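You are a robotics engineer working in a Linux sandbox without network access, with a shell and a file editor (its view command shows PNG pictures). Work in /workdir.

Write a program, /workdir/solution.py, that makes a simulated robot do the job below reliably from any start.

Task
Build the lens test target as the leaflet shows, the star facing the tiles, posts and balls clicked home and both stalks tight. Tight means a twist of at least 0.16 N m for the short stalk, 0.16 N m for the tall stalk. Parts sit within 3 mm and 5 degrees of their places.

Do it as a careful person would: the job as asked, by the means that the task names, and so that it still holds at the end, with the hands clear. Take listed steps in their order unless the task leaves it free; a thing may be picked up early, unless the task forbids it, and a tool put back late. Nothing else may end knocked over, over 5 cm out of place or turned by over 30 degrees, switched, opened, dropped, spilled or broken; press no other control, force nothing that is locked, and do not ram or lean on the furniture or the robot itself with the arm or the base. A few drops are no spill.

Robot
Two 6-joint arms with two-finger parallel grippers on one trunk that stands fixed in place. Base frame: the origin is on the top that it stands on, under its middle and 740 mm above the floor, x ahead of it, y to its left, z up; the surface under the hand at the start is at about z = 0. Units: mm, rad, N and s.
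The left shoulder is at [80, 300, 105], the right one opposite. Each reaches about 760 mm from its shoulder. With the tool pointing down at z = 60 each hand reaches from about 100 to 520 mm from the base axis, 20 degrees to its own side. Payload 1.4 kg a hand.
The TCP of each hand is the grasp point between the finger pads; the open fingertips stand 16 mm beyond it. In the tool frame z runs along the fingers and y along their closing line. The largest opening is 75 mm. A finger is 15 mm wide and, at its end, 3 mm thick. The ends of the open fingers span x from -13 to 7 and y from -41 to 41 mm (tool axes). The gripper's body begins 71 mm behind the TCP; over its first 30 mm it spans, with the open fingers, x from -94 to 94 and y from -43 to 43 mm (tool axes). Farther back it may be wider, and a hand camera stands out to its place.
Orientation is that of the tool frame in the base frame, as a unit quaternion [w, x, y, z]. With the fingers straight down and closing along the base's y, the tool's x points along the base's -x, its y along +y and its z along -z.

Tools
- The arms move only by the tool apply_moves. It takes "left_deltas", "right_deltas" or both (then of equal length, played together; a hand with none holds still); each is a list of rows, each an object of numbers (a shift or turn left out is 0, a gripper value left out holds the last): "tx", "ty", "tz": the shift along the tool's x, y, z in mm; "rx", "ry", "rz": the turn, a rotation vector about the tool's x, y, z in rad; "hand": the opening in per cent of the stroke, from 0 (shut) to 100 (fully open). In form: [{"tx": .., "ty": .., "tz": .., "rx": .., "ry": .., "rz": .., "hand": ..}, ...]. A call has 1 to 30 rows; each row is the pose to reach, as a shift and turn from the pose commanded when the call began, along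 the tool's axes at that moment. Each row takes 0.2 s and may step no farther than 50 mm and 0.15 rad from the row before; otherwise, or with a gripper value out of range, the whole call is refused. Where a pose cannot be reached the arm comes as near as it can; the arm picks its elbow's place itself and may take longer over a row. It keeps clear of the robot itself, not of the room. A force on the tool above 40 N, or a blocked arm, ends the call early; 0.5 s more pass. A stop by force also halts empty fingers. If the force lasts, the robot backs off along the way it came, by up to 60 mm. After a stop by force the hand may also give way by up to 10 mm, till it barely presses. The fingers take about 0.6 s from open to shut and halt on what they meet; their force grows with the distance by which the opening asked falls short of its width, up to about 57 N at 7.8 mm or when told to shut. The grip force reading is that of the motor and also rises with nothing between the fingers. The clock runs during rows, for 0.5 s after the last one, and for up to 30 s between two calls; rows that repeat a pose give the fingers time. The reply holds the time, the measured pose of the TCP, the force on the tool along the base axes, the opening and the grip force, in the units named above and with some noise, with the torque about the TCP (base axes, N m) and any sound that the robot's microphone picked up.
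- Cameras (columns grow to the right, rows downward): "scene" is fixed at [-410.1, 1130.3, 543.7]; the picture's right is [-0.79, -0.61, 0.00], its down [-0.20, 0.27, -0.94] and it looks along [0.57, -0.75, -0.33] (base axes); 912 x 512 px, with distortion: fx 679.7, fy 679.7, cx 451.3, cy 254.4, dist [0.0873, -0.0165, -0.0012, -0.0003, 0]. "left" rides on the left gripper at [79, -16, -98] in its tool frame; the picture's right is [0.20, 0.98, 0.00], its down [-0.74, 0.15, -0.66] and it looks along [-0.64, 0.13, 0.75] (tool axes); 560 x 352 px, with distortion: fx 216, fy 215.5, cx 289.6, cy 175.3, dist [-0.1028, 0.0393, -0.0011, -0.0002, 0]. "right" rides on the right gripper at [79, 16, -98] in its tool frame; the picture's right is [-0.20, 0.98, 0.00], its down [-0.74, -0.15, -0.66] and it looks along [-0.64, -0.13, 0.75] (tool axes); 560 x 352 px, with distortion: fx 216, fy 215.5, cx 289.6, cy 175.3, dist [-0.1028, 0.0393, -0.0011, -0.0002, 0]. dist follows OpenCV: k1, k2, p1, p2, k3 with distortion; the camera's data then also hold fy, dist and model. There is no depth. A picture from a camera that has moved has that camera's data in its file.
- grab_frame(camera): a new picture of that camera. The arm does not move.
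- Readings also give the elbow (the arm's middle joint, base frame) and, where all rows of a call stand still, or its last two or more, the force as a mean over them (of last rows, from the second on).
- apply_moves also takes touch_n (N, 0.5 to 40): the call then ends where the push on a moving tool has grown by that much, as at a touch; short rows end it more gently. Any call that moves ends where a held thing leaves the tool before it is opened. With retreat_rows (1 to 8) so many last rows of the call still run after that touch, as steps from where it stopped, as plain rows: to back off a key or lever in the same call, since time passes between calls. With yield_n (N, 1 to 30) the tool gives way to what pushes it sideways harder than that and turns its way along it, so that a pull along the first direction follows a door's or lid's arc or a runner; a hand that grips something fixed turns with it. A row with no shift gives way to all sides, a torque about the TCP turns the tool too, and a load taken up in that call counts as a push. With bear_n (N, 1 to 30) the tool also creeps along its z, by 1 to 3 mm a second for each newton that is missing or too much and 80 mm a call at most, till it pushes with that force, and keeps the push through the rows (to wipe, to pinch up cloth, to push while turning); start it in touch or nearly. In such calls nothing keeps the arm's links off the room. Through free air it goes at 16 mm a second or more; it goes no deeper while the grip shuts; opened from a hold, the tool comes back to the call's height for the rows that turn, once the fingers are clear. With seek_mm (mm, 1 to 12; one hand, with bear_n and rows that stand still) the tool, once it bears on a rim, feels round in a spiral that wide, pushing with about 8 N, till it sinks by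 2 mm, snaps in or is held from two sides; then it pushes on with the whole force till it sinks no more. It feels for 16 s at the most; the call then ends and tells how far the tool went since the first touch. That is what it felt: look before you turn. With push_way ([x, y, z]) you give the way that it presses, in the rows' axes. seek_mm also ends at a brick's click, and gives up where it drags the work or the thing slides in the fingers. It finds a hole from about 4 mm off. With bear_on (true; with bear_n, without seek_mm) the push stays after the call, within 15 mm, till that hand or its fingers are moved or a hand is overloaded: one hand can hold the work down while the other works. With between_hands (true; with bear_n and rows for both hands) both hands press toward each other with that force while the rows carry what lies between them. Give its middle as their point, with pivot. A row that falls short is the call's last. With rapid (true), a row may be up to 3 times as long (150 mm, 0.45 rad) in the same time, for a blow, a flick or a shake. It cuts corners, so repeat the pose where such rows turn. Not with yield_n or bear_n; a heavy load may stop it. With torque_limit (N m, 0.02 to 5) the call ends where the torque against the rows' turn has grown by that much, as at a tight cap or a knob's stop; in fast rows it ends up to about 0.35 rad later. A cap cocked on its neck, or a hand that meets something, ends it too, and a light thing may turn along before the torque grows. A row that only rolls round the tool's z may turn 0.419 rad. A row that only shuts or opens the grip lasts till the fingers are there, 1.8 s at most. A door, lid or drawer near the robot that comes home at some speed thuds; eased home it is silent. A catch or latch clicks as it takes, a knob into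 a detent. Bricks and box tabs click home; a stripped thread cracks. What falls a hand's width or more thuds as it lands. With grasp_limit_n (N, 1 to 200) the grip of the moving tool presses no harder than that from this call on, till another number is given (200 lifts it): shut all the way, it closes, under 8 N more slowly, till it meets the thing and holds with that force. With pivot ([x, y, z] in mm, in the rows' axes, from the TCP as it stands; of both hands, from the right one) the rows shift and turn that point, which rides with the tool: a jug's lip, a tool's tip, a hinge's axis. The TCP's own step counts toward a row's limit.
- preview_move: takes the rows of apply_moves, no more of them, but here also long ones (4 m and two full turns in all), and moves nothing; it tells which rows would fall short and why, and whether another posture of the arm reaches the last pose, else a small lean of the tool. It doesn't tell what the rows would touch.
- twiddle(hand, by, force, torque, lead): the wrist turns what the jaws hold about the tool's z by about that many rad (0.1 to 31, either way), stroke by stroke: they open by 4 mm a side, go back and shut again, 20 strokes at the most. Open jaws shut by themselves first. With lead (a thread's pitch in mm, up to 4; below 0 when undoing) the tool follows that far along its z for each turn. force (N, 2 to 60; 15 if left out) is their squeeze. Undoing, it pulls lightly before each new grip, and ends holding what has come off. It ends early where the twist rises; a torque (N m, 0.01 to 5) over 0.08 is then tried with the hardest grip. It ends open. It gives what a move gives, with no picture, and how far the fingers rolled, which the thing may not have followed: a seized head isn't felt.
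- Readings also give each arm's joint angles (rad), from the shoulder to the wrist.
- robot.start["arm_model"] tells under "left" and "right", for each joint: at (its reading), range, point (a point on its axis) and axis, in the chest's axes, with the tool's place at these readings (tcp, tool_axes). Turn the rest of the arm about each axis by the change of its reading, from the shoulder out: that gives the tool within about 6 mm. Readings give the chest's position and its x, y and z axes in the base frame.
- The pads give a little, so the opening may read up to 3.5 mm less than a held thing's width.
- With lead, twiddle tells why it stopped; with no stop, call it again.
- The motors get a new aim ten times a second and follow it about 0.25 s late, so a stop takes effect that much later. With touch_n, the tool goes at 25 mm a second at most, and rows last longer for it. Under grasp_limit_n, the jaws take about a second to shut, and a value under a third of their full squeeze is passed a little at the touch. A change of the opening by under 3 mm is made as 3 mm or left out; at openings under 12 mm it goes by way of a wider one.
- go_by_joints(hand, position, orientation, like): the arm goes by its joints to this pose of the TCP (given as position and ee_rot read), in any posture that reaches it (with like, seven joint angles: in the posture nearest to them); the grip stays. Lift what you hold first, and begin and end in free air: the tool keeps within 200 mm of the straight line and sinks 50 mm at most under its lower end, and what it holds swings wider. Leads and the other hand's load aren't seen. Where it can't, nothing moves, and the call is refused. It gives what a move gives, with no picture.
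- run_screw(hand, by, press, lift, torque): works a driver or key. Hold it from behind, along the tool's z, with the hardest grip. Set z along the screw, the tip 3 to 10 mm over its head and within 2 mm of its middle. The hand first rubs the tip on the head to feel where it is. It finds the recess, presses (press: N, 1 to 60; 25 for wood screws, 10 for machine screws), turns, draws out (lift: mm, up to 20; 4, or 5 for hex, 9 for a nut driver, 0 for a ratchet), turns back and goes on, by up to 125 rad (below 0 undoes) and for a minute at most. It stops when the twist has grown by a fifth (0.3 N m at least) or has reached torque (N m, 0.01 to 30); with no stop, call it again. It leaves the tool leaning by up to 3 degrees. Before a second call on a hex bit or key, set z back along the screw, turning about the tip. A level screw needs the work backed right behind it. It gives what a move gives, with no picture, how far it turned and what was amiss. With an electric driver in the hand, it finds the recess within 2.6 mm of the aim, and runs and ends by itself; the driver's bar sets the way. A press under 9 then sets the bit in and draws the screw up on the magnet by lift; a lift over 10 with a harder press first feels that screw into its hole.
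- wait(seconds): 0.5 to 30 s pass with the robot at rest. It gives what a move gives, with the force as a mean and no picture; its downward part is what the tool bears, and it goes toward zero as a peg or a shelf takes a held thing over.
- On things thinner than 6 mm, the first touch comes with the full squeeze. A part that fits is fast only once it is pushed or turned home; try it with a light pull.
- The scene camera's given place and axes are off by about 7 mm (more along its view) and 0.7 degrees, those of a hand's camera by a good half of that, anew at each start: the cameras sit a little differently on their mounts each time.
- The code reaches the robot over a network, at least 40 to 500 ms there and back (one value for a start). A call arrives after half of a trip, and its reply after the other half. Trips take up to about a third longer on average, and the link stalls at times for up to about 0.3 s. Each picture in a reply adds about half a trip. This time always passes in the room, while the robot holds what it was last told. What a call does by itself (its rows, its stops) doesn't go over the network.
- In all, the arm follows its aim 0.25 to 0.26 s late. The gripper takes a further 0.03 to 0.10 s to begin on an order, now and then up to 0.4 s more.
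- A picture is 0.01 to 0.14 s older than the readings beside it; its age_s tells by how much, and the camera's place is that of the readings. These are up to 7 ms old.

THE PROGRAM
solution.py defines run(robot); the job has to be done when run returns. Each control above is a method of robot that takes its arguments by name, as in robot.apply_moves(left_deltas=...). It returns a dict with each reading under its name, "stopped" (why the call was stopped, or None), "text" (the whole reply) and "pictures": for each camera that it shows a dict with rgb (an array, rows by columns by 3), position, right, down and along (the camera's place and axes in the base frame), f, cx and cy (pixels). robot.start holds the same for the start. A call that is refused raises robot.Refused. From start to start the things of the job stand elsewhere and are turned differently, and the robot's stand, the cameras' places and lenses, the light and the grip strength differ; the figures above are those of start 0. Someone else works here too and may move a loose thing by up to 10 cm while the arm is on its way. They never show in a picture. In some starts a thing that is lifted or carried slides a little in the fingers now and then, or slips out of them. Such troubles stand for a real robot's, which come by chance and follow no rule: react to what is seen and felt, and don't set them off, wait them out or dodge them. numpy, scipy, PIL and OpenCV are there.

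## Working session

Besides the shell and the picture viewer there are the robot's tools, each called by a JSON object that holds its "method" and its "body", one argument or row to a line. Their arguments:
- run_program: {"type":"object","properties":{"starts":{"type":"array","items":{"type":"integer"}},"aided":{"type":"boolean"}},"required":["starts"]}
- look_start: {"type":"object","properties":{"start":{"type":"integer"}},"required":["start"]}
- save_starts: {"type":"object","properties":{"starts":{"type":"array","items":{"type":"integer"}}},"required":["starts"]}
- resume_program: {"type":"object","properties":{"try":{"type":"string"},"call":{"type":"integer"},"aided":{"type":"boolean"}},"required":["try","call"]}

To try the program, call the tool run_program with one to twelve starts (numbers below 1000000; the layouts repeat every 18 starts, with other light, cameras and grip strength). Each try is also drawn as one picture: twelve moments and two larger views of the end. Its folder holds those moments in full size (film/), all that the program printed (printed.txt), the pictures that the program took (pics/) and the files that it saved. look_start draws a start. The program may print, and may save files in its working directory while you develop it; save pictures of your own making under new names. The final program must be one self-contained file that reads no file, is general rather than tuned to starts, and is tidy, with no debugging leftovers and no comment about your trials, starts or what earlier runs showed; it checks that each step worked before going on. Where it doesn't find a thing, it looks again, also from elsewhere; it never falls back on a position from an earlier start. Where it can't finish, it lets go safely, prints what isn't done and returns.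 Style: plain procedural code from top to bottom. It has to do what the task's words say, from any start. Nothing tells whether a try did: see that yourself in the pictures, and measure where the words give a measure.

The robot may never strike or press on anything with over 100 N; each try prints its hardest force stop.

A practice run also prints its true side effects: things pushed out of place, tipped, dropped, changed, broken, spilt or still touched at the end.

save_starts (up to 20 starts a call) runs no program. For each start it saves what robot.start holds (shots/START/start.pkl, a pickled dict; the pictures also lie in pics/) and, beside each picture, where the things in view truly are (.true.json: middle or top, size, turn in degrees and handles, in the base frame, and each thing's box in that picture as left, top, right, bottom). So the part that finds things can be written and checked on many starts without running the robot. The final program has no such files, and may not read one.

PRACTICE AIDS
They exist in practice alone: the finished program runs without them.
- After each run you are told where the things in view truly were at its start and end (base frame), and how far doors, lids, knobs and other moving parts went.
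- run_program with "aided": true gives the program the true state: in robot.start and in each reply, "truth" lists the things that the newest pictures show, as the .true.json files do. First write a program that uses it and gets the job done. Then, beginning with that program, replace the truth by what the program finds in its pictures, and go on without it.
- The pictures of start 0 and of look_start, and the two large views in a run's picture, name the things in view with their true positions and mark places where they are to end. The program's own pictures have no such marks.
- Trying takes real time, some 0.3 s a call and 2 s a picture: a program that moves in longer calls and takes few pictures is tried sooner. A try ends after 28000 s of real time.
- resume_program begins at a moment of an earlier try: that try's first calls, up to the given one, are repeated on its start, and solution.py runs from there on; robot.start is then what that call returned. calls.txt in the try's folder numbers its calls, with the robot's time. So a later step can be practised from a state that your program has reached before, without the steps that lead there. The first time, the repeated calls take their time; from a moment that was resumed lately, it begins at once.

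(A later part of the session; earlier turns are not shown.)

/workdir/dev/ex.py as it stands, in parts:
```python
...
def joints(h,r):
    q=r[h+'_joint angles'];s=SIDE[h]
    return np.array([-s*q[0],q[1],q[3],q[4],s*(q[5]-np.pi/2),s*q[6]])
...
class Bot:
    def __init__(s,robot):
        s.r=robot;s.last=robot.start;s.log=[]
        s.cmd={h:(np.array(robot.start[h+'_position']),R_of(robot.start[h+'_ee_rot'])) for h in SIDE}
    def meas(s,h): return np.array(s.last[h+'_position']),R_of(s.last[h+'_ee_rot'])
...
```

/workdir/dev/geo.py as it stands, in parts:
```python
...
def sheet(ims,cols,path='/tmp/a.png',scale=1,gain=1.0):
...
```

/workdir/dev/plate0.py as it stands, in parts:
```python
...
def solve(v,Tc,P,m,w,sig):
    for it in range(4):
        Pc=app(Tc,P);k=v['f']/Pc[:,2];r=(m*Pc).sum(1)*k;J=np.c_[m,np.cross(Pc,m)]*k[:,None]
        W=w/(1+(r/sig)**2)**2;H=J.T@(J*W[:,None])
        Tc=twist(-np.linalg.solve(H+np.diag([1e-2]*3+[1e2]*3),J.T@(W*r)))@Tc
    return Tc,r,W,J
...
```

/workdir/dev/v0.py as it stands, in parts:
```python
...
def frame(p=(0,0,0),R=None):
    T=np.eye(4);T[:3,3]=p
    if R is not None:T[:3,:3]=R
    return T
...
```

```bash
mkdir -p /workdir/src && cd /workdir/src && cat > 10_geometry.py <<'E'
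"""Builds the lens test target: tiles, posts, star chart, rail, ramp, stalks and balls, in the leaflet's order.

Poses are 4x4 matrices, lengths are in mm and angles in rad. The hand cameras fit edge models of the
parts; the target base serves as the gauge against which the soft arms' readings are corrected.
"""
import itertools
from types import SimpleNamespace as Record

import cv2
import numpy as np
from scipy.spatial import ConvexHull
from scipy.spatial.transform import Rotation

DEG = np.pi / 180
EX, EY, EZ = np.eye(3)
SIDE = {"left": 1, "right": -1}
OTHER = {"left": "right", "right": "left"}


class Failed(Exception):
    """A step did not work; the text says why."""


# ---------------------------------------------------------------- poses

def unit(v):
    return v / (np.linalg.norm(v, axis=-1, keepdims=True) + 1e-12)


def turn(rotvec):
    """Rotation matrices of rotation vectors."""
    rotvec = np.asarray(rotvec, float)
    return Rotation.from_rotvec(rotvec.reshape(-1, 3)).as_matrix().reshape(rotvec.shape[:-1] + (3, 3))


def pose(place=(0, 0, 0), rot=np.eye(3)):
    place = np.asarray(place, float)
    out = np.zeros(np.broadcast_shapes(place.shape[:-1], rot.shape[:-2]) + (4, 4))
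    out[..., :3, :3], out[..., :3, 3], out[..., 3, 3] = rot, place, 1
    return out


def spin(axis, angle):
    """Poses turned about an axis through the origin."""
    return pose(rot=turn(np.multiply.outer(angle, axis)))


def inverse(at):
    rot = np.swapaxes(at[..., :3, :3], -1, -2)
    return pose(-(rot @ at[..., :3, 3:])[..., 0], rot)


def carry(at, points):
    """Points given in the frame of a pose, in the outer frame."""
    points = np.asarray(points, float)
    shift = at[..., :3, 3] if points.ndim == 1 else at[..., None, :3, 3]
    return points @ np.swapaxes(at[..., :3, :3], -1, -2) + shift


def nudge(at, step):
    """A pose shifted by step[:3] and turned about its own origin by step[3:], both in outer axes."""
    step = np.asarray(step, float)
    return pose(at[..., :3, 3] + step[..., :3], turn(step[..., 3:]) @ at[..., :3, :3])


def gap(goal, at):
    """The step that nudges one pose onto another."""
    rot = goal[..., :3, :3] @ np.swapaxes(at[..., :3, :3], -1, -2)
    rotvec = Rotation.from_matrix(rot.reshape(-1, 3, 3)).as_rotvec().reshape(rot.shape[:-2] + (3,))
    return np.concatenate([goal[..., :3, 3] - at[..., :3, 3], rotvec], -1)


def shifted(at, shift):
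    return pose(shift) @ at


def swing(start, end):
    """The smallest rotation that takes one direction to another."""
    axis = np.cross(unit(start), unit(end))
    angle = np.arctan2(np.linalg.norm(axis, axis=-1), (unit(start) * unit(end)).sum(-1))
    return turn(unit(axis) * angle[..., None])


def heading(at):
    return np.arctan2(at[1, 0], at[0, 0])


def tilt(at):
    return np.arccos(np.clip(at[..., 2, 2], -1, 1))


# ---------------------------------------------------------------- arm kinematics

JOINT_LOW = np.array([-2.58, -1.535, 0.035, -1.535, -1.535, -2.059])
JOINT_HIGH = np.array([2.58, 2.059, 3.054, 1.535, 1.535, 2.059])
WRIST_TO_TCP = np.array([44.0, 0.0, 166.3])
DOWN = np.diag([-1.0, 1.0, -1.0])


def arm_foot(hand):
    return np.array([60.0, 300.0 * SIDE[hand], 0.0])


def arm_chain(hand, joints):
    """Tool pose, and a point and the axis of each joint."""
    yaw, pitch = joints[..., :1], np.cumsum(joints[..., 1:4], -1)[..., None]
    out, across = np.cos(yaw) * EX + np.sin(yaw) * EY, np.cos(yaw) * EY - np.sin(yaw) * EX
    along = np.sin(pitch) * out[..., None, :] + np.cos(pitch) * EZ
    above = np.sin(pitch) * EZ - np.cos(pitch) * out[..., None, :]
    foot = arm_foot(hand) + 105 * EZ + 0 * out
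    shoulder = foot + 20 * out
    elbow = shoulder + 264 * along[..., 0, :]
    knuckle = elbow + 245 * along[..., 1, :] + 60 * above[..., 1, :]
    wrist = knuckle + 74 * along[..., 2, :]
    rot = np.stack([above[..., 2, :], across, -along[..., 2, :]], -1)
    rot = rot @ turn(joints[..., 4:5] * EX) @ turn(joints[..., 5:] * EZ) @ DOWN
    points = np.stack([foot, shoulder, elbow, knuckle, wrist, wrist], -2)
    axes = np.stack([EZ + 0 * out, across, across, across, above[..., 2, :], -rot[..., 2]], -2)
    return pose(wrist + rot @ WRIST_TO_TCP, rot), points, axes


def arm_solve(hand, tool):
    """Joints for tool poses, and how far they keep from their ends (below 0: out of reach)."""
    wrist = carry(tool, -WRIST_TO_TCP) - arm_foot(hand) - 105 * EZ
    yaw = np.arctan2(wrist[..., 1], wrist[..., 0])
    rot = turn(-yaw[..., None] * EZ) @ tool[..., :3, :3] @ DOWN
    pitch = np.arctan2(rot[..., 0, 2], rot[..., 2, 2])
    out = np.hypot(wrist[..., 0], wrist[..., 1]) - 20 + 74 * np.sin(pitch)
    up = wrist[..., 2] + 74 * np.cos(pitch)
    fore = np.hypot(245, 60)
    stretch = (out ** 2 + up ** 2 - 264 ** 2 - fore ** 2) / (2 * 264 * fore)
    bend = np.arccos(np.clip(stretch, -1, 1))
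    shoulder = np.arctan2(out, up) - np.arctan2(fore * np.sin(bend), 264 + fore * np.cos(bend))
    elbow = bend + np.arctan2(60, 245)
    joints = np.stack([yaw, shoulder, elbow, (pitch - shoulder - elbow) % (2 * np.pi) - np.pi,
                       np.arcsin(np.clip(-rot[..., 1, 2], -1, 1)), np.arctan2(rot[..., 1, 0], rot[..., 1, 1])], -1)
    margin = np.minimum(joints - JOINT_LOW, JOINT_HIGH - joints).min(-1)
    return joints, np.minimum(margin, np.minimum(0.4 * (bend - 0.3), 0.5 * (1.35 - np.abs(joints[..., 4]))))


def read_joints(hand, reply):
    angle, side = reply[hand + "_joint angles"], SIDE[hand]
    coarse = np.array([-side * angle[0], angle[1], angle[3], angle[4], side * (angle[5] - np.pi / 2), side * angle[6]])
    tool = arm_chain(hand, coarse)[0]
    tool[:3, 3] = reply[hand + "_position"]
    fine = arm_solve(hand, tool)[0]
    return fine if np.abs(fine - coarse).max() < 0.01 else coarse


# The readings' errors: offset of the arm's foot (6), of the joints (6) and of the gripper (6),
# sag of each joint under its load (6) and play of the first joint (1).
FAULT_SPREAD = np.r_[8, 8, 8, [1.5 * DEG] * 3, [2 * DEG] * 6, 1.5, 1.5, 1.5, [0.5 * DEG] * 3,
                     np.array([0.01, 0.1, 0.15, 0.7, 0.7, 0.01]) * DEG, 0.15 * DEG]


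def joint_loads(hand, joints):
    """Rough gravity torques on the joints in N m."""
    tool, points, axes = arm_chain(hand, joints)
    centres = np.concatenate([(points[..., 1:4, :] + points[..., 2:5, :]) / 2,
                              carry(tool, [[-44, 0, -160], [-30, 0, -90]])], -2)
    weights = np.triu(np.ones((6, 5)), -1) * np.array([1.5, 1.0, 0.45, 0.4, 0.7]) * 9.81e-3
    lever = weights @ centres - weights.sum(1)[:, None] * points
    return (np.cross(lever, -EZ) * axes).sum(-1)


def joint_faults(arm, joints, play):
    return arm.fault[6:12] + arm.fault[18:24] * joint_loads(arm.name, joints) + arm.fault[24] * play * np.eye(6)[0]


def mounts(arm):
    """The corrections of the arm's foot (outer frame) and of its gripper (tool frame)."""
    foot = pose(arm_foot(arm.name))
    return nudge(foot, arm.fault[:6]) @ inverse(foot), nudge(np.eye(4), arm.fault[12:18])


def true_tool(arm, joints, play=0.0):
    """Where the tool truly is at these joint readings."""
    foot, gripper = mounts(arm)
    return foot @ arm_chain(arm.name, joints + joint_faults(arm, joints, play))[0] @ gripper


def joints_for(arm, tool, play=0.0):
    """The joint readings that truly give these tool poses, and their margin."""
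    foot, gripper = mounts(arm)
    joints, margin = arm_solve(arm.name, inverse(foot) @ tool @ inverse(gripper))
    joints = joints - joint_faults(arm, joints, play)
    return joints, np.minimum(margin, np.minimum(joints - JOINT_LOW, JOINT_HIGH - joints).min(-1))


def fault_slopes(arm, joints, play, point):
    """How the true pose at a point on the hand changes with each of the faults."""
    tool, points, axes = arm_chain(arm.name, joints + joint_faults(arm, joints, play))

    def hinge(origin, axis):
        return np.hstack([np.cross(axis, point - origin), axis])

    def slide(axis):
        return np.hstack([axis, 0 * axis])

    own, rows = tool[:3, :3].T, hinge(points, axes)
    return np.vstack([slide(np.eye(3)), hinge(arm_foot(arm.name), np.eye(3)), rows, slide(own), hinge(tool[:3, 3], own),
                      rows * joint_loads(arm.name, joints)[:, None], rows[:1] * play]).T


E
cat > 20_solids.py <<'E'
# ---------------------------------------------------------------- solids and their edges

def edge_points(start, end, first, second, sharp, spacing):
    """Rows of point, direction, the two faces' normals and sharpness along an edge."""
    length = np.linalg.norm(end - start)
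    count = max(1, int(round(length / spacing)))
    inset = min(0.5, (1.0 + 0.5 * spacing) / length) if count > 1 else 0.5
    points = start + np.linspace(inset, 1 - inset, count)[:, None] * (end - start)
    return np.hstack([points, np.tile(np.r_[unit(np.cross(first, second)), first, second, sharp], (count, 1))])


def solid(corners, bevel=0.0, spacing=2.5, shade=0, colour=None):
    """A convex solid: the hull of the corners, grown by the bevel's radius.

    shade is 1 where the picture is known to be brighter beyond its outline, -1 where darker."""
    corners = np.asarray(corners, float)
    hull = ConvexHull(corners)
    planes, face = np.unique(hull.equations.round(5) + 0.0, axis=0, return_inverse=True)
    edges = []
    for i, j in itertools.product(range(len(face)), range(3)):
        first, second = planes[face[i], :3], planes[face[hull.neighbors[i, j]], :3]
        if face[i] < face[hull.neighbors[i, j]] and first @ second < 0.99999:
            start, end = corners[np.delete(hull.simplices[i], j)]
            edges.append(edge_points(start, end, first, second, first @ second < 0.6, spacing))
    return Record(planes=planes - [0, 0, 0, bevel], edges=np.vstack(edges), bevel=bevel, shade=shade, colour=colour,
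                  corners=corners, low=corners.min(0) - bevel, high=corners.max(0) + bevel, ball=False)


def block(x, y, z, bevel=0.0, **more):
    return solid(list(itertools.product(*[(low + bevel, high - bevel) for low, high in (x, y, z)])), bevel, **more)


def ring(radius, z, centre=(0, 0), count=32):
    angle = np.arange(count) * 2 * np.pi / count
    return np.c_[centre[0] + radius * np.cos(angle), centre[1] + radius * np.sin(angle), np.full(count, z)]


def drum(profile, centre=(0, 0), bevel=0.0, **more):
    """A turned solid about z from pairs of height and radius."""
    heights = np.clip([z for z, _ in profile], profile[0][0] + bevel, profile[-1][0] - bevel)
    count = 32 if profile[0][1] > 5 else 16
    return solid(np.vstack([ring(radius - bevel, z, centre, count) for z, (_, radius) in zip(heights, profile)]), bevel, **more)


def globe(z, radius, colour=None):
    centre = z * EZ
    return Record(planes=None, edges=np.zeros((0, 13)), bevel=radius, shade=0, colour=colour,
                  corners=centre[None], low=centre - radius, high=centre + radius, ball=True)


def rim(corners, depth, spacing=4.0):
    """The edge of a hollow in a top face; the corners run anticlockwise."""
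    corners = np.asarray(corners, float)
    edges = [edge_points(a, b, EZ, unit(np.cross(EZ, b - a)), 1, spacing) for a, b in zip(corners, np.roll(corners, -1, 0))]
    return Record(edges=np.vstack(edges), bevel=0.0, shade=-1, depth=depth)


def oblong(x, y, z, length, width):
    return np.array([[x + i * length / 2, y + j * width / 2, z] for i, j in ((1, -1), (1, 1), (-1, 1), (-1, -1))])


def shape(solids, rims=(), round_z=False):
    """A rigid thing made of solids; round_z tells that it looks the same however it is turned about its z."""
    pieces = list(solids) + list(rims)
    counts = [len(piece.edges) for piece in pieces]
    edges = np.vstack([piece.edges for piece in pieces])
    low, high = np.min([s.low for s in solids], 0), np.max([s.high for s in solids], 0)
    return Record(solids=list(solids), point=edges[:, :3], way=edges[:, 3:6], first=edges[:, 6:9], second=edges[:, 9:12],
                  sharp=edges[:, 12] > 0, bevel=np.repeat([piece.bevel for piece in pieces], counts),
                  shade=np.repeat([piece.shade for piece in pieces], counts),
                  depth=np.repeat([getattr(piece, "depth", 0.0) for piece in pieces], counts),
                  low=low, high=high, centre=(low + high) / 2, radius=np.linalg.norm(high - low) / 2, round_z=round_z)


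def outline(form, eye, focal):
    """The edges of a shape that face an eye in its own frame: points, directions, shades, and which are its contour."""
    sight = eye - form.point
    distance = np.linalg.norm(sight, axis=1)
    sight = sight / distance[:, None]
    first, second = (form.first * sight).sum(1), (form.second * sight).sum(1)
    contour = (first > 0) != (second > 0)
    keep = contour | ((np.minimum(first, second) > 0.15) & form.sharp)
    wall = second * form.depth * focal / distance
    keep = np.where(form.depth > 0, (first > 0.1) & ((wall < -0.4) | (wall > 1.8)), keep)
    way = (form.way * np.where(first > 0, 1, -1)[:, None])[keep]
    outward = np.where(contour[keep, None], unit(np.cross(way, sight[keep])), unit(form.first + form.second)[keep])
    shade = np.where(contour | (form.depth > 0), form.shade, 0)
    parts = [(form.point[keep] + form.bevel[keep, None] * outward, way, shade[keep], contour[keep])]
    for ball in form.solids:
        if ball.ball:
            sight = eye - ball.corners[0]
            sine = min(ball.bevel / np.linalg.norm(sight), 0.99)
            radial = ring(1, 0, count=56) @ swing(EZ, sight + 1e-6).T
            points = ball.corners[0] + ball.bevel * (radial * np.sqrt(1 - sine ** 2) + unit(sight) * sine)
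            parts.append((points, np.cross(unit(sight), radial), np.zeros(56), np.ones(56, bool)))
    return [np.concatenate(column) for column in zip(*parts)]


def screened(form, eye, points, grow):
    """Which points a shape, grown by so much, hides from an eye; all in the shape's frame."""
    rays = points - eye
    lengths = (rays * rays).sum(1)

    def passes(centre, radius):
        nearest = eye + rays * np.clip(rays @ (centre - eye) / lengths, 0, 1)[:, None]
        return ((nearest - centre) ** 2).sum(1) < radius ** 2

    hidden = np.zeros(len(points), bool)
    near = np.flatnonzero(passes(form.centre, form.radius + abs(grow)))
    for piece in form.solids if len(near) else ():
        if piece.ball:
            hidden |= passes(piece.corners[0], piece.bevel + grow)
            continue
        slope = rays[near] @ piece.planes[:, :3].T
        cut = (grow - piece.planes[:, 3] - piece.planes[:, :3] @ eye) / np.where(np.abs(slope) < 1e-9, 1e-9, slope)
        enter, leave = np.where(slope <= -1e-9, cut, 0).max(1), np.where(slope > -1e-9, cut, 1).min(1)
        hidden[near] |= np.maximum(enter, 0) < np.minimum(leave, 1)
    return hidden


E
cat > 40_vision.py <<'E'
# ---------------------------------------------------------------- fitting shapes to pictures

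def make_view(picture):
    axes = np.array([picture["right"], picture["down"], picture["along"]]).T
    return Record(rgb=np.asarray(picture["rgb"], np.float32), at=pose(picture["position"], Rotation.from_matrix(axes).as_matrix()),
                  lens=np.array([picture["f"], picture.get("fy", picture["f"]), picture["cx"], picture["cy"]], float),
                  bend=np.asarray(picture.get("dist", np.zeros(5)), float), screens=[])


def pixels(view, flat):
    """Pixels of points on the camera's plane at distance 1."""
    k1, k2, p1, p2, k3 = view.bend
    x, y = flat[..., 0], flat[..., 1]
    square = x * x + y * y
    gain = 1 + square * (k1 + square * (k2 + square * k3)) + 2 * (p1 * y + p2 * x)
    return np.stack([x * gain + p2 * square, y * gain + p1 * square], -1) * view.lens[:2] + view.lens[2:]


def project(view, points, border=4):
    """Pixels of points, and which of them lie in the picture."""
    local = (points - view.at[:3, 3]) @ view.at[:3, :3]
    flat = np.clip(local[..., :2] / np.maximum(local[..., 2:], 1), -2, 2)
    spots = pixels(view, flat)
    size = np.array(view.rgb.shape[1::-1])
    return spots, (local[..., 2] > 15) & ((spots > border) & (spots < size - 1 - border)).all(-1)


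def read_at(image, spots):
    """An image's values at any array of pixels."""
    flat = spots.reshape(-1, 2).astype(np.float32)
    padded = np.resize(flat, (len(flat) // 1024 + 1, 1024, 2)) if len(flat) else np.zeros((1, 1, 2), np.float32)
    values = cv2.remap(image, padded, None, cv2.INTER_LINEAR, borderMode=cv2.BORDER_REPLICATE)
    return values.reshape((-1,) + image.shape[2:])[:len(flat)].reshape(spots.shape[:-1] + image.shape[2:])


def unscreened(view, points, screens, grow=1.0):
    """Which points the camera sees past the screens (pairs of shape and pose)."""
    seen = np.ones(len(points), bool)
    for form, at in screens if len(points) else ():
        back = inverse(at)
        seen &= ~screened(form, carry(back, view.at[:3, 3]), carry(back, points), grow)
    return seen


def seen_edges(view, form, at, screens=()):
    """The edge points of a shape that a view should show, in the shape's frame."""
    eye = carry(inverse(at), view.at[:3, 3])
    points, ways, shades, contour = outline(form, eye, view.lens[0])
    keep = np.flatnonzero(project(view, carry(at, points))[1])
    if len(form.solids) > 1 and len(keep):
        keep = keep[~screened(form, eye, points[keep], -0.25)]
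    keep = keep[unscreened(view, carry(at, points[keep]), view.screens + list(screens))]
    return points[keep], ways[keep], shades[keep], contour[keep]


def find_edges(view, points, ways, shades, reach):
    """Searches across each expected edge. Gives the normal of the plane through the camera and the edge found,
    scaled so that it measures pixels, and a weight for how clear that edge is."""
    rot, focal = view.at[:3, :3], view.lens[0]
    local, ways = (points - view.at[:3, 3]) @ rot, ways @ rot
    flat = local[:, :2] / local[:, 2:]
    along = unit(ways[:, :2] - flat * ways[:, 2:])
    across = np.c_[-along[:, 1], along[:, 0]]
    offsets = np.arange(-reach - 1.5, reach + 1.51, 0.5)
    grid = across[:, None, None] * offsets[:, None, None] + along[:, None, None] * np.array([-1.2, 0, 1.2])[:, None]
    profile = read_at(view.rgb, pixels(view, flat[:, None, None] + grid / focal)).mean(2)
    slope = (profile[:, 4:] + profile[:, 3:-1] - profile[:, 1:-3] - profile[:, :-4]) / 2
    strength = np.where(shades[:, None] != 0, np.maximum(slope.mean(2) * shades[:, None], 0), np.sqrt((slope ** 2).mean(2)))
    middle, offsets = strength[:, 1:-1], offsets[3:-3]
    merit = ((middle >= strength[:, :-2]) & (middle > strength[:, 2:])) * np.sqrt(middle) * np.exp(-(offsets / reach) ** 2 / 1.3)
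    best, index = merit.argmax(1), np.arange(len(points))
    before, peak, after = (strength[index, best + k] for k in range(3))
    found = offsets[best] + np.clip(0.25 * (before - after) / np.minimum(before - 2 * peak + after, -1e-6), -0.5, 0.5)
    normals = np.c_[across, -(across * flat).sum(1) - found / focal] * focal / local[:, 2:]
    return normals @ rot.T, (merit.max(1) > 0) * np.clip((peak - 2.5) / 7, 0, 1)


def belief(shift, angle):
    """The information of a pose known to so many mm and degrees along the outer axes."""
    return np.diag(1 / np.r_[np.ones(3) * shift, np.ones(3) * angle * DEG] ** 2)


EDGE_NOISE = 0.7


def fit_shape(form, at, views, reaches, prior, anchor=None, screens=()):
    """Moves a shape until its edges meet those in the views, searching by each of the reaches (pixels) in turn.

    The prior ties it to the anchor (its first pose, if none is given). The result holds the pose, the
    information won from the pictures, the number of edge points in view and the share that was met."""
    anchor = at if anchor is None else anchor
    result = Record(at=at, info=np.zeros((6, 6)), count=0, support=0.0)
    for reach in reaches:
        rows = []
        for view in views:
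            points, ways, shades, _ = seen_edges(view, form, at, screens)
            if len(points) > 3:
                normals, weights = find_edges(view, carry(at, points), ways @ at[:3, :3].T, shades, reach)
                rows.append(np.c_[points, normals, normals @ view.at[:3, 3], weights])
        if not rows:
            return result
        rows = np.vstack(rows)
        points, normals, levels, weights = rows[:, :3], rows[:, 3:6], rows[:, 6], rows[:, 7]
        tie = prior
        if form.round_z:
            axis = np.r_[0, 0, 0, at[:3, 2]]
            anchor = pose(anchor[:3, 3], swing(at[:3, 2], anchor[:3, 2]) @ at[:3, :3])
            tie = prior + 1e8 * np.outer(axis, axis)
        for _ in range(3):
            levers = points @ at[:3, :3].T
            misses = ((levers + at[:3, 3]) * normals).sum(1) - levels
            slopes = np.c_[normals, np.cross(levers, normals)]
            trust = weights / (1 + (2.5 * misses / reach) ** 2) ** 2 / EDGE_NOISE ** 2
            info = slopes.T @ (slopes * trust[:, None])
            at = nudge(at, np.linalg.solve(info + tie, tie @ gap(anchor, at) - slopes.T @ (trust * misses)))
        result = Record(at=at, info=info, count=len(rows), support=np.mean(weights * np.exp(-(misses / 0.9) ** 2)))
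    return result


E
cat > ../dev/build.py <<'E'
import glob,sys,os
src=''.join(open(f).read() for f in sorted(glob.glob('/workdir/src/[0-9]*.py')))
src=src.rstrip('\n')+'\n'
open('/workdir/dev/sol.py','w').write(src)
if len(sys.argv)>1:
    tail=''.join('\n\n'+open('/workdir/dev/'+t).read() for t in sys.argv[1:] if t!='final')
    open('/workdir/solution.py','w').write(src+tail)
E
cat > ../dev/viz.py <<'E'
import numpy as np,cv2,sol
from geo import sheet
np.set_printoptions(precision=2,suppress=True,linewidth=170)
def overlay(view,items,z=2,box=None,gain=1.4,around=None,half=70,raw=False,screens=()):
    a=(255*np.clip(view.rgb/255.*gain,0,1)**0.8).astype(np.uint8);o=np.zeros(2)
    if around is not None:
        u=sol.project(view,np.array(around,float))[0].round().astype(int);H,W=a.shape[:2]
        x=int(np.clip(u[0]-half,0,W-2*half));y=int(np.clip(u[1]-half,0,H-2*half));box=(x,y,x+2*half,y+2*half)
    if box: a=a[box[1]:box[3],box[0]:box[2]];o=np.array(box[:2])
    a=np.ascontiguousarray(cv2.resize(a,None,fx=z,fy=z,interpolation=cv2.INTER_CUBIC))
    cols=[(255,0,0),(0,255,0),(0,200,255),(255,0,255),(255,255,0)]
    for k,(form,at) in enumerate(items):
        keep=view.screens
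        if raw: view.screens=[]
        P=sol.seen_edges(view,form,at,screens)[0];view.screens=keep
        for p in sol.project(view,sol.carry(at,P))[0]:
            cv2.circle(a,tuple(int(round(x)) for x in ((p-o+.5)*z-.5)*8),4 if z<3 else 7,cols[k%5],-1,cv2.LINE_AA,3)
    return a
E
cd ../dev; python3 build.py; cat > fing1.py <<'E'
from sol import *; from viz import *; from geo import start,pics
G=dict(xf=6.,zt=14.5,yt=2.5,xb=-8.5,zb=15.5,z1=-15,y1=6.4,xb1=-26,z2=-53,y2=24,xb2=-64,z3=-63,xb3=-94)
def finger(G,s):
    g=Record(**G)
    tip=[(g.xf,0,g.zt),(g.xf,g.yt,g.zt),(g.xb,0,g.zb),(g.xb,g.yt,g.zb)]
    k1=[(g.xf,0,g.z1),(g.xf,g.y1,g.z1),(g.xb1,0,g.z1),(g.xb1,g.yt,g.z1)]
    k2=[(g.xf,0,g.z2),(g.xf,g.y2,g.z2),(g.xb2,0,g.z2),(g.xb2,g.y2*.6,g.z2)]
    k3=[(x,y,z) for x in(g.xf,g.xb3) for y in(0,g.y2) for z in(g.z3,-70)]
    return shape([solid(np.array(c)*[1,s,1],shade=1) for c in(tip+k1,k1+k2,k2+k3)])
if __name__=='__main__':
    ims=[]
    body=shape([block((-85,-3),(-48,48),(-90,-75)),drum([(-195,29),(-90,29)],(-44,0))])
    for s,h in((13,'left'),(9,'right'),(2,'left')):
        d=start(s);v=make_view(d['pictures']['scene']);T=arm_chain(h,read_joints(h,d))[0]
        both=shape([solid(p.corners+[0,k*37.5,0],shade=1) for k in(1,-1) for p in finger(G,k).solids]+body.solids)
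        r=fit_shape(both,T,[v],(12,8,6,4,3,3),belief(10,2));print(r.support,gap(r.at,T))
        ims.append(overlay(v,[(both,r.at)],z=3,around=carry(r.at,[-20,0,-70]),half=110,gain=2.2))
    sheet(ims,3)
E
python3 fing1.py
```

```text
0.21279396117222824 [-13.6   11.91   7.78   0.01   0.01   0.04]
0.270079435612539 [-47.21 -38.28   9.86  -0.1    0.16   0.03]
0.1833404147767354 [-11.78  -5.98   2.02  -0.04   0.04   0.01]
```

View /tmp/a.png

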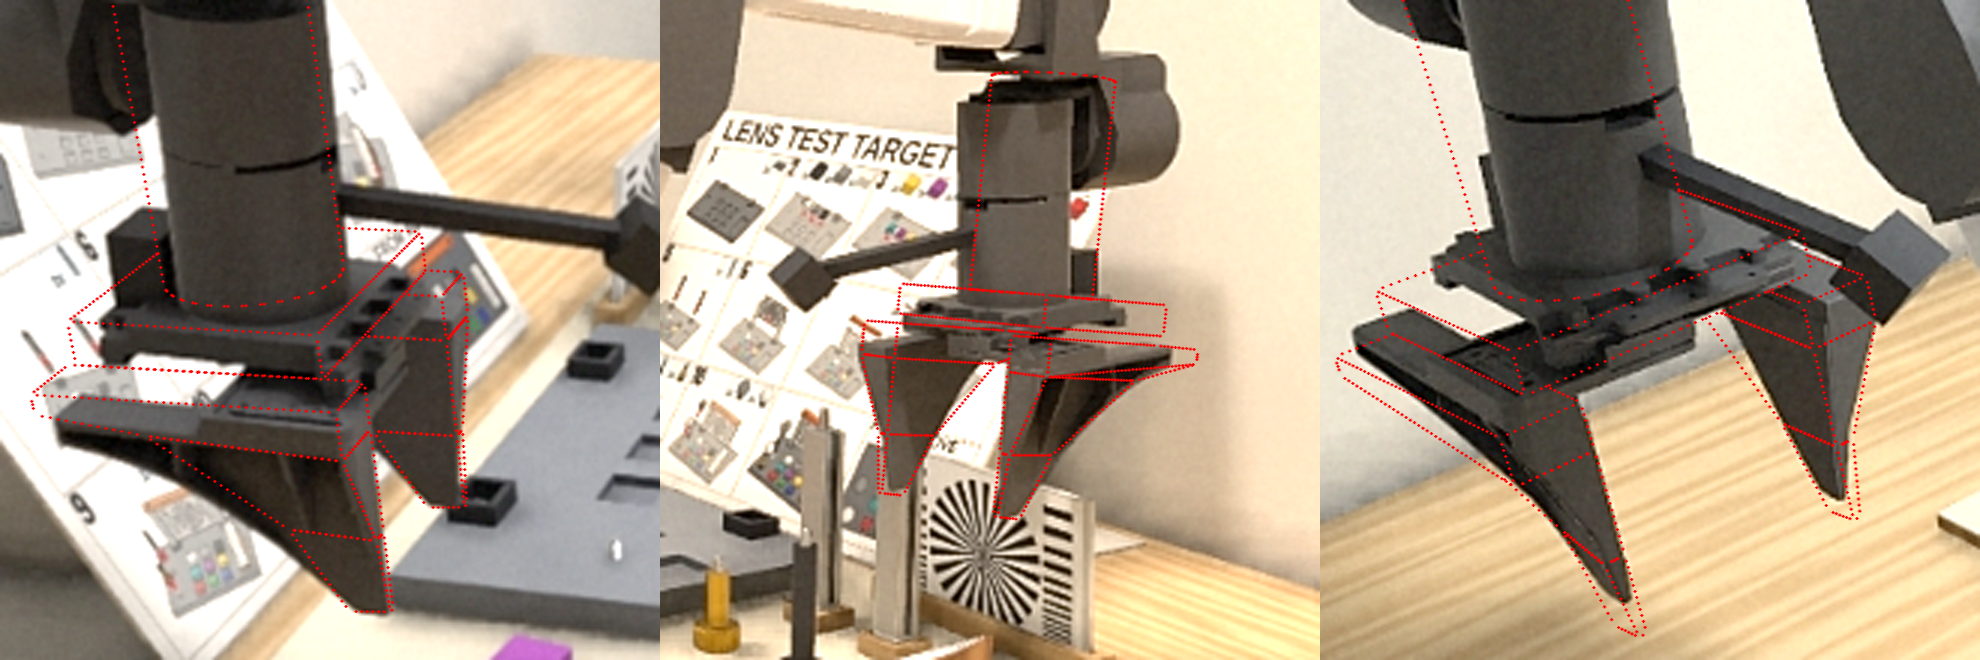

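```bash
cd /workdir; ls -la . src dev runs; wc -l src/* dev/*.py
```

```text
.:
total 40
drwxr-xr-x  8 agent agent 4096 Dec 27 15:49 .
drwxr-xr-x 22 root  root  4096 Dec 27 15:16 ..
drwxr-xr-x  3 agent agent 4096 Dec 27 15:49 dev
drwxr-xr-x  2 agent agent 4096 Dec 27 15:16 pics
drwxr-xr-x  8 agent agent 4096 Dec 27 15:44 runs
drwxr-xr-x 20 agent agent 4096 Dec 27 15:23 shots
-rw-r--r--  1 agent agent 2125 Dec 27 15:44 solution.py
drwxr-xr-x  2 agent agent 4096 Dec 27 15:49 src
drwxr-xr-x  3 agent agent 4096 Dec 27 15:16 start0
-rw-r--r--  1 agent agent  672 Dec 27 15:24 survey.py

dev:
total 96
drwxr-xr-x 3 agent agent  4096 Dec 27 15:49 .
drwxr-xr-x 8 agent agent  4096 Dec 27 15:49 ..
drwxr-xr-x 2 agent agent  4096 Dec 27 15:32 __pycache__
-rw-r--r-- 1 agent agent   334 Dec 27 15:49 build.py
-rw-r--r-- 1 agent agent  2493 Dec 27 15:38 cal0.py
-rw-r--r-- 1 agent agent  2286 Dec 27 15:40 cal1.py
-rw-r--r-- 1 agent agent  1865 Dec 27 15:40 cal2.py
-rw-r--r-- 1 agent agent  5979 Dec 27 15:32 ex.py
-rw-r--r-- 1 agent agent  1448 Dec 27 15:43 fing0.py
-rw-r--r-- 1 agent agent  1167 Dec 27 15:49 fing1.py
-rw-r--r-- 1 agent agent  2436 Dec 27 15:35 geo.py
-rw-r--r-- 1 agent agent  1101 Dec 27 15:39 intr0.py
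-rw-r--r-- 1 agent agent   522 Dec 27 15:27 kin0.py
-rw-r--r-- 1 agent agent   296 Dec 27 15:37 matplotlibless.py
-rw-r--r-- 1 agent agent  3753 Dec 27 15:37 plate0.py
-rw-r--r-- 1 agent agent 21138 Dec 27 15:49 sol.py
-rw-r--r-- 1 agent agent  2955 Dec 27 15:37 v0.py
-rw-r--r-- 1 agent agent  1076 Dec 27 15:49 viz.py

runs:
total 32
drwxr-xr-x 8 agent agent 4096 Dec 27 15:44 .
drwxr-xr-x 8 agent agent 4096 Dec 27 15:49 ..
drwxr-xr-x 3 agent agent 4096 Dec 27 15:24 002_start1
drwxr-xr-x 4 agent agent 4096 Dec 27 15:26 003_start0
drwxr-xr-x 4 agent agent 4096 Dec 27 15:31 004_start2
drwxr-xr-x 4 agent agent 4096 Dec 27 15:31 004_start3
drwxr-xr-x 4 agent agent 4096 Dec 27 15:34 005_start2
drwxr-xr-x 4 agent agent 4096 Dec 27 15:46 006_start3

src:
total 36
drwxr-xr-x 2 agent agent 4096 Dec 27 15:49 .
drwxr-xr-x 8 agent agent 4096 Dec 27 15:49 ..
-rw-r--r-- 1 agent agent 8286 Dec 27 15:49 10_geometry.py
-rw-r--r-- 1 agent agent 6491 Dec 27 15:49 20_solids.py
-rw-r--r-- 1 agent agent 6363 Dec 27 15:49 40_vision.py
  204 src/10_geometry.py
  120 src/20_solids.py
  119 src/40_vision.py
    7 dev/build.py
   31 dev/cal0.py
   33 dev/cal1.py
   26 dev/cal2.py
  109 dev/ex.py
   15 dev/fing0.py
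   18 dev/fing1.py
   44 dev/geo.py
   18 dev/intr0.py
   12 dev/kin0.py
    4 dev/matplotlibless.py
   68 dev/plate0.py
  441 dev/sol.py
   53 dev/v0.py
   18 dev/viz.py
 1340 total
```

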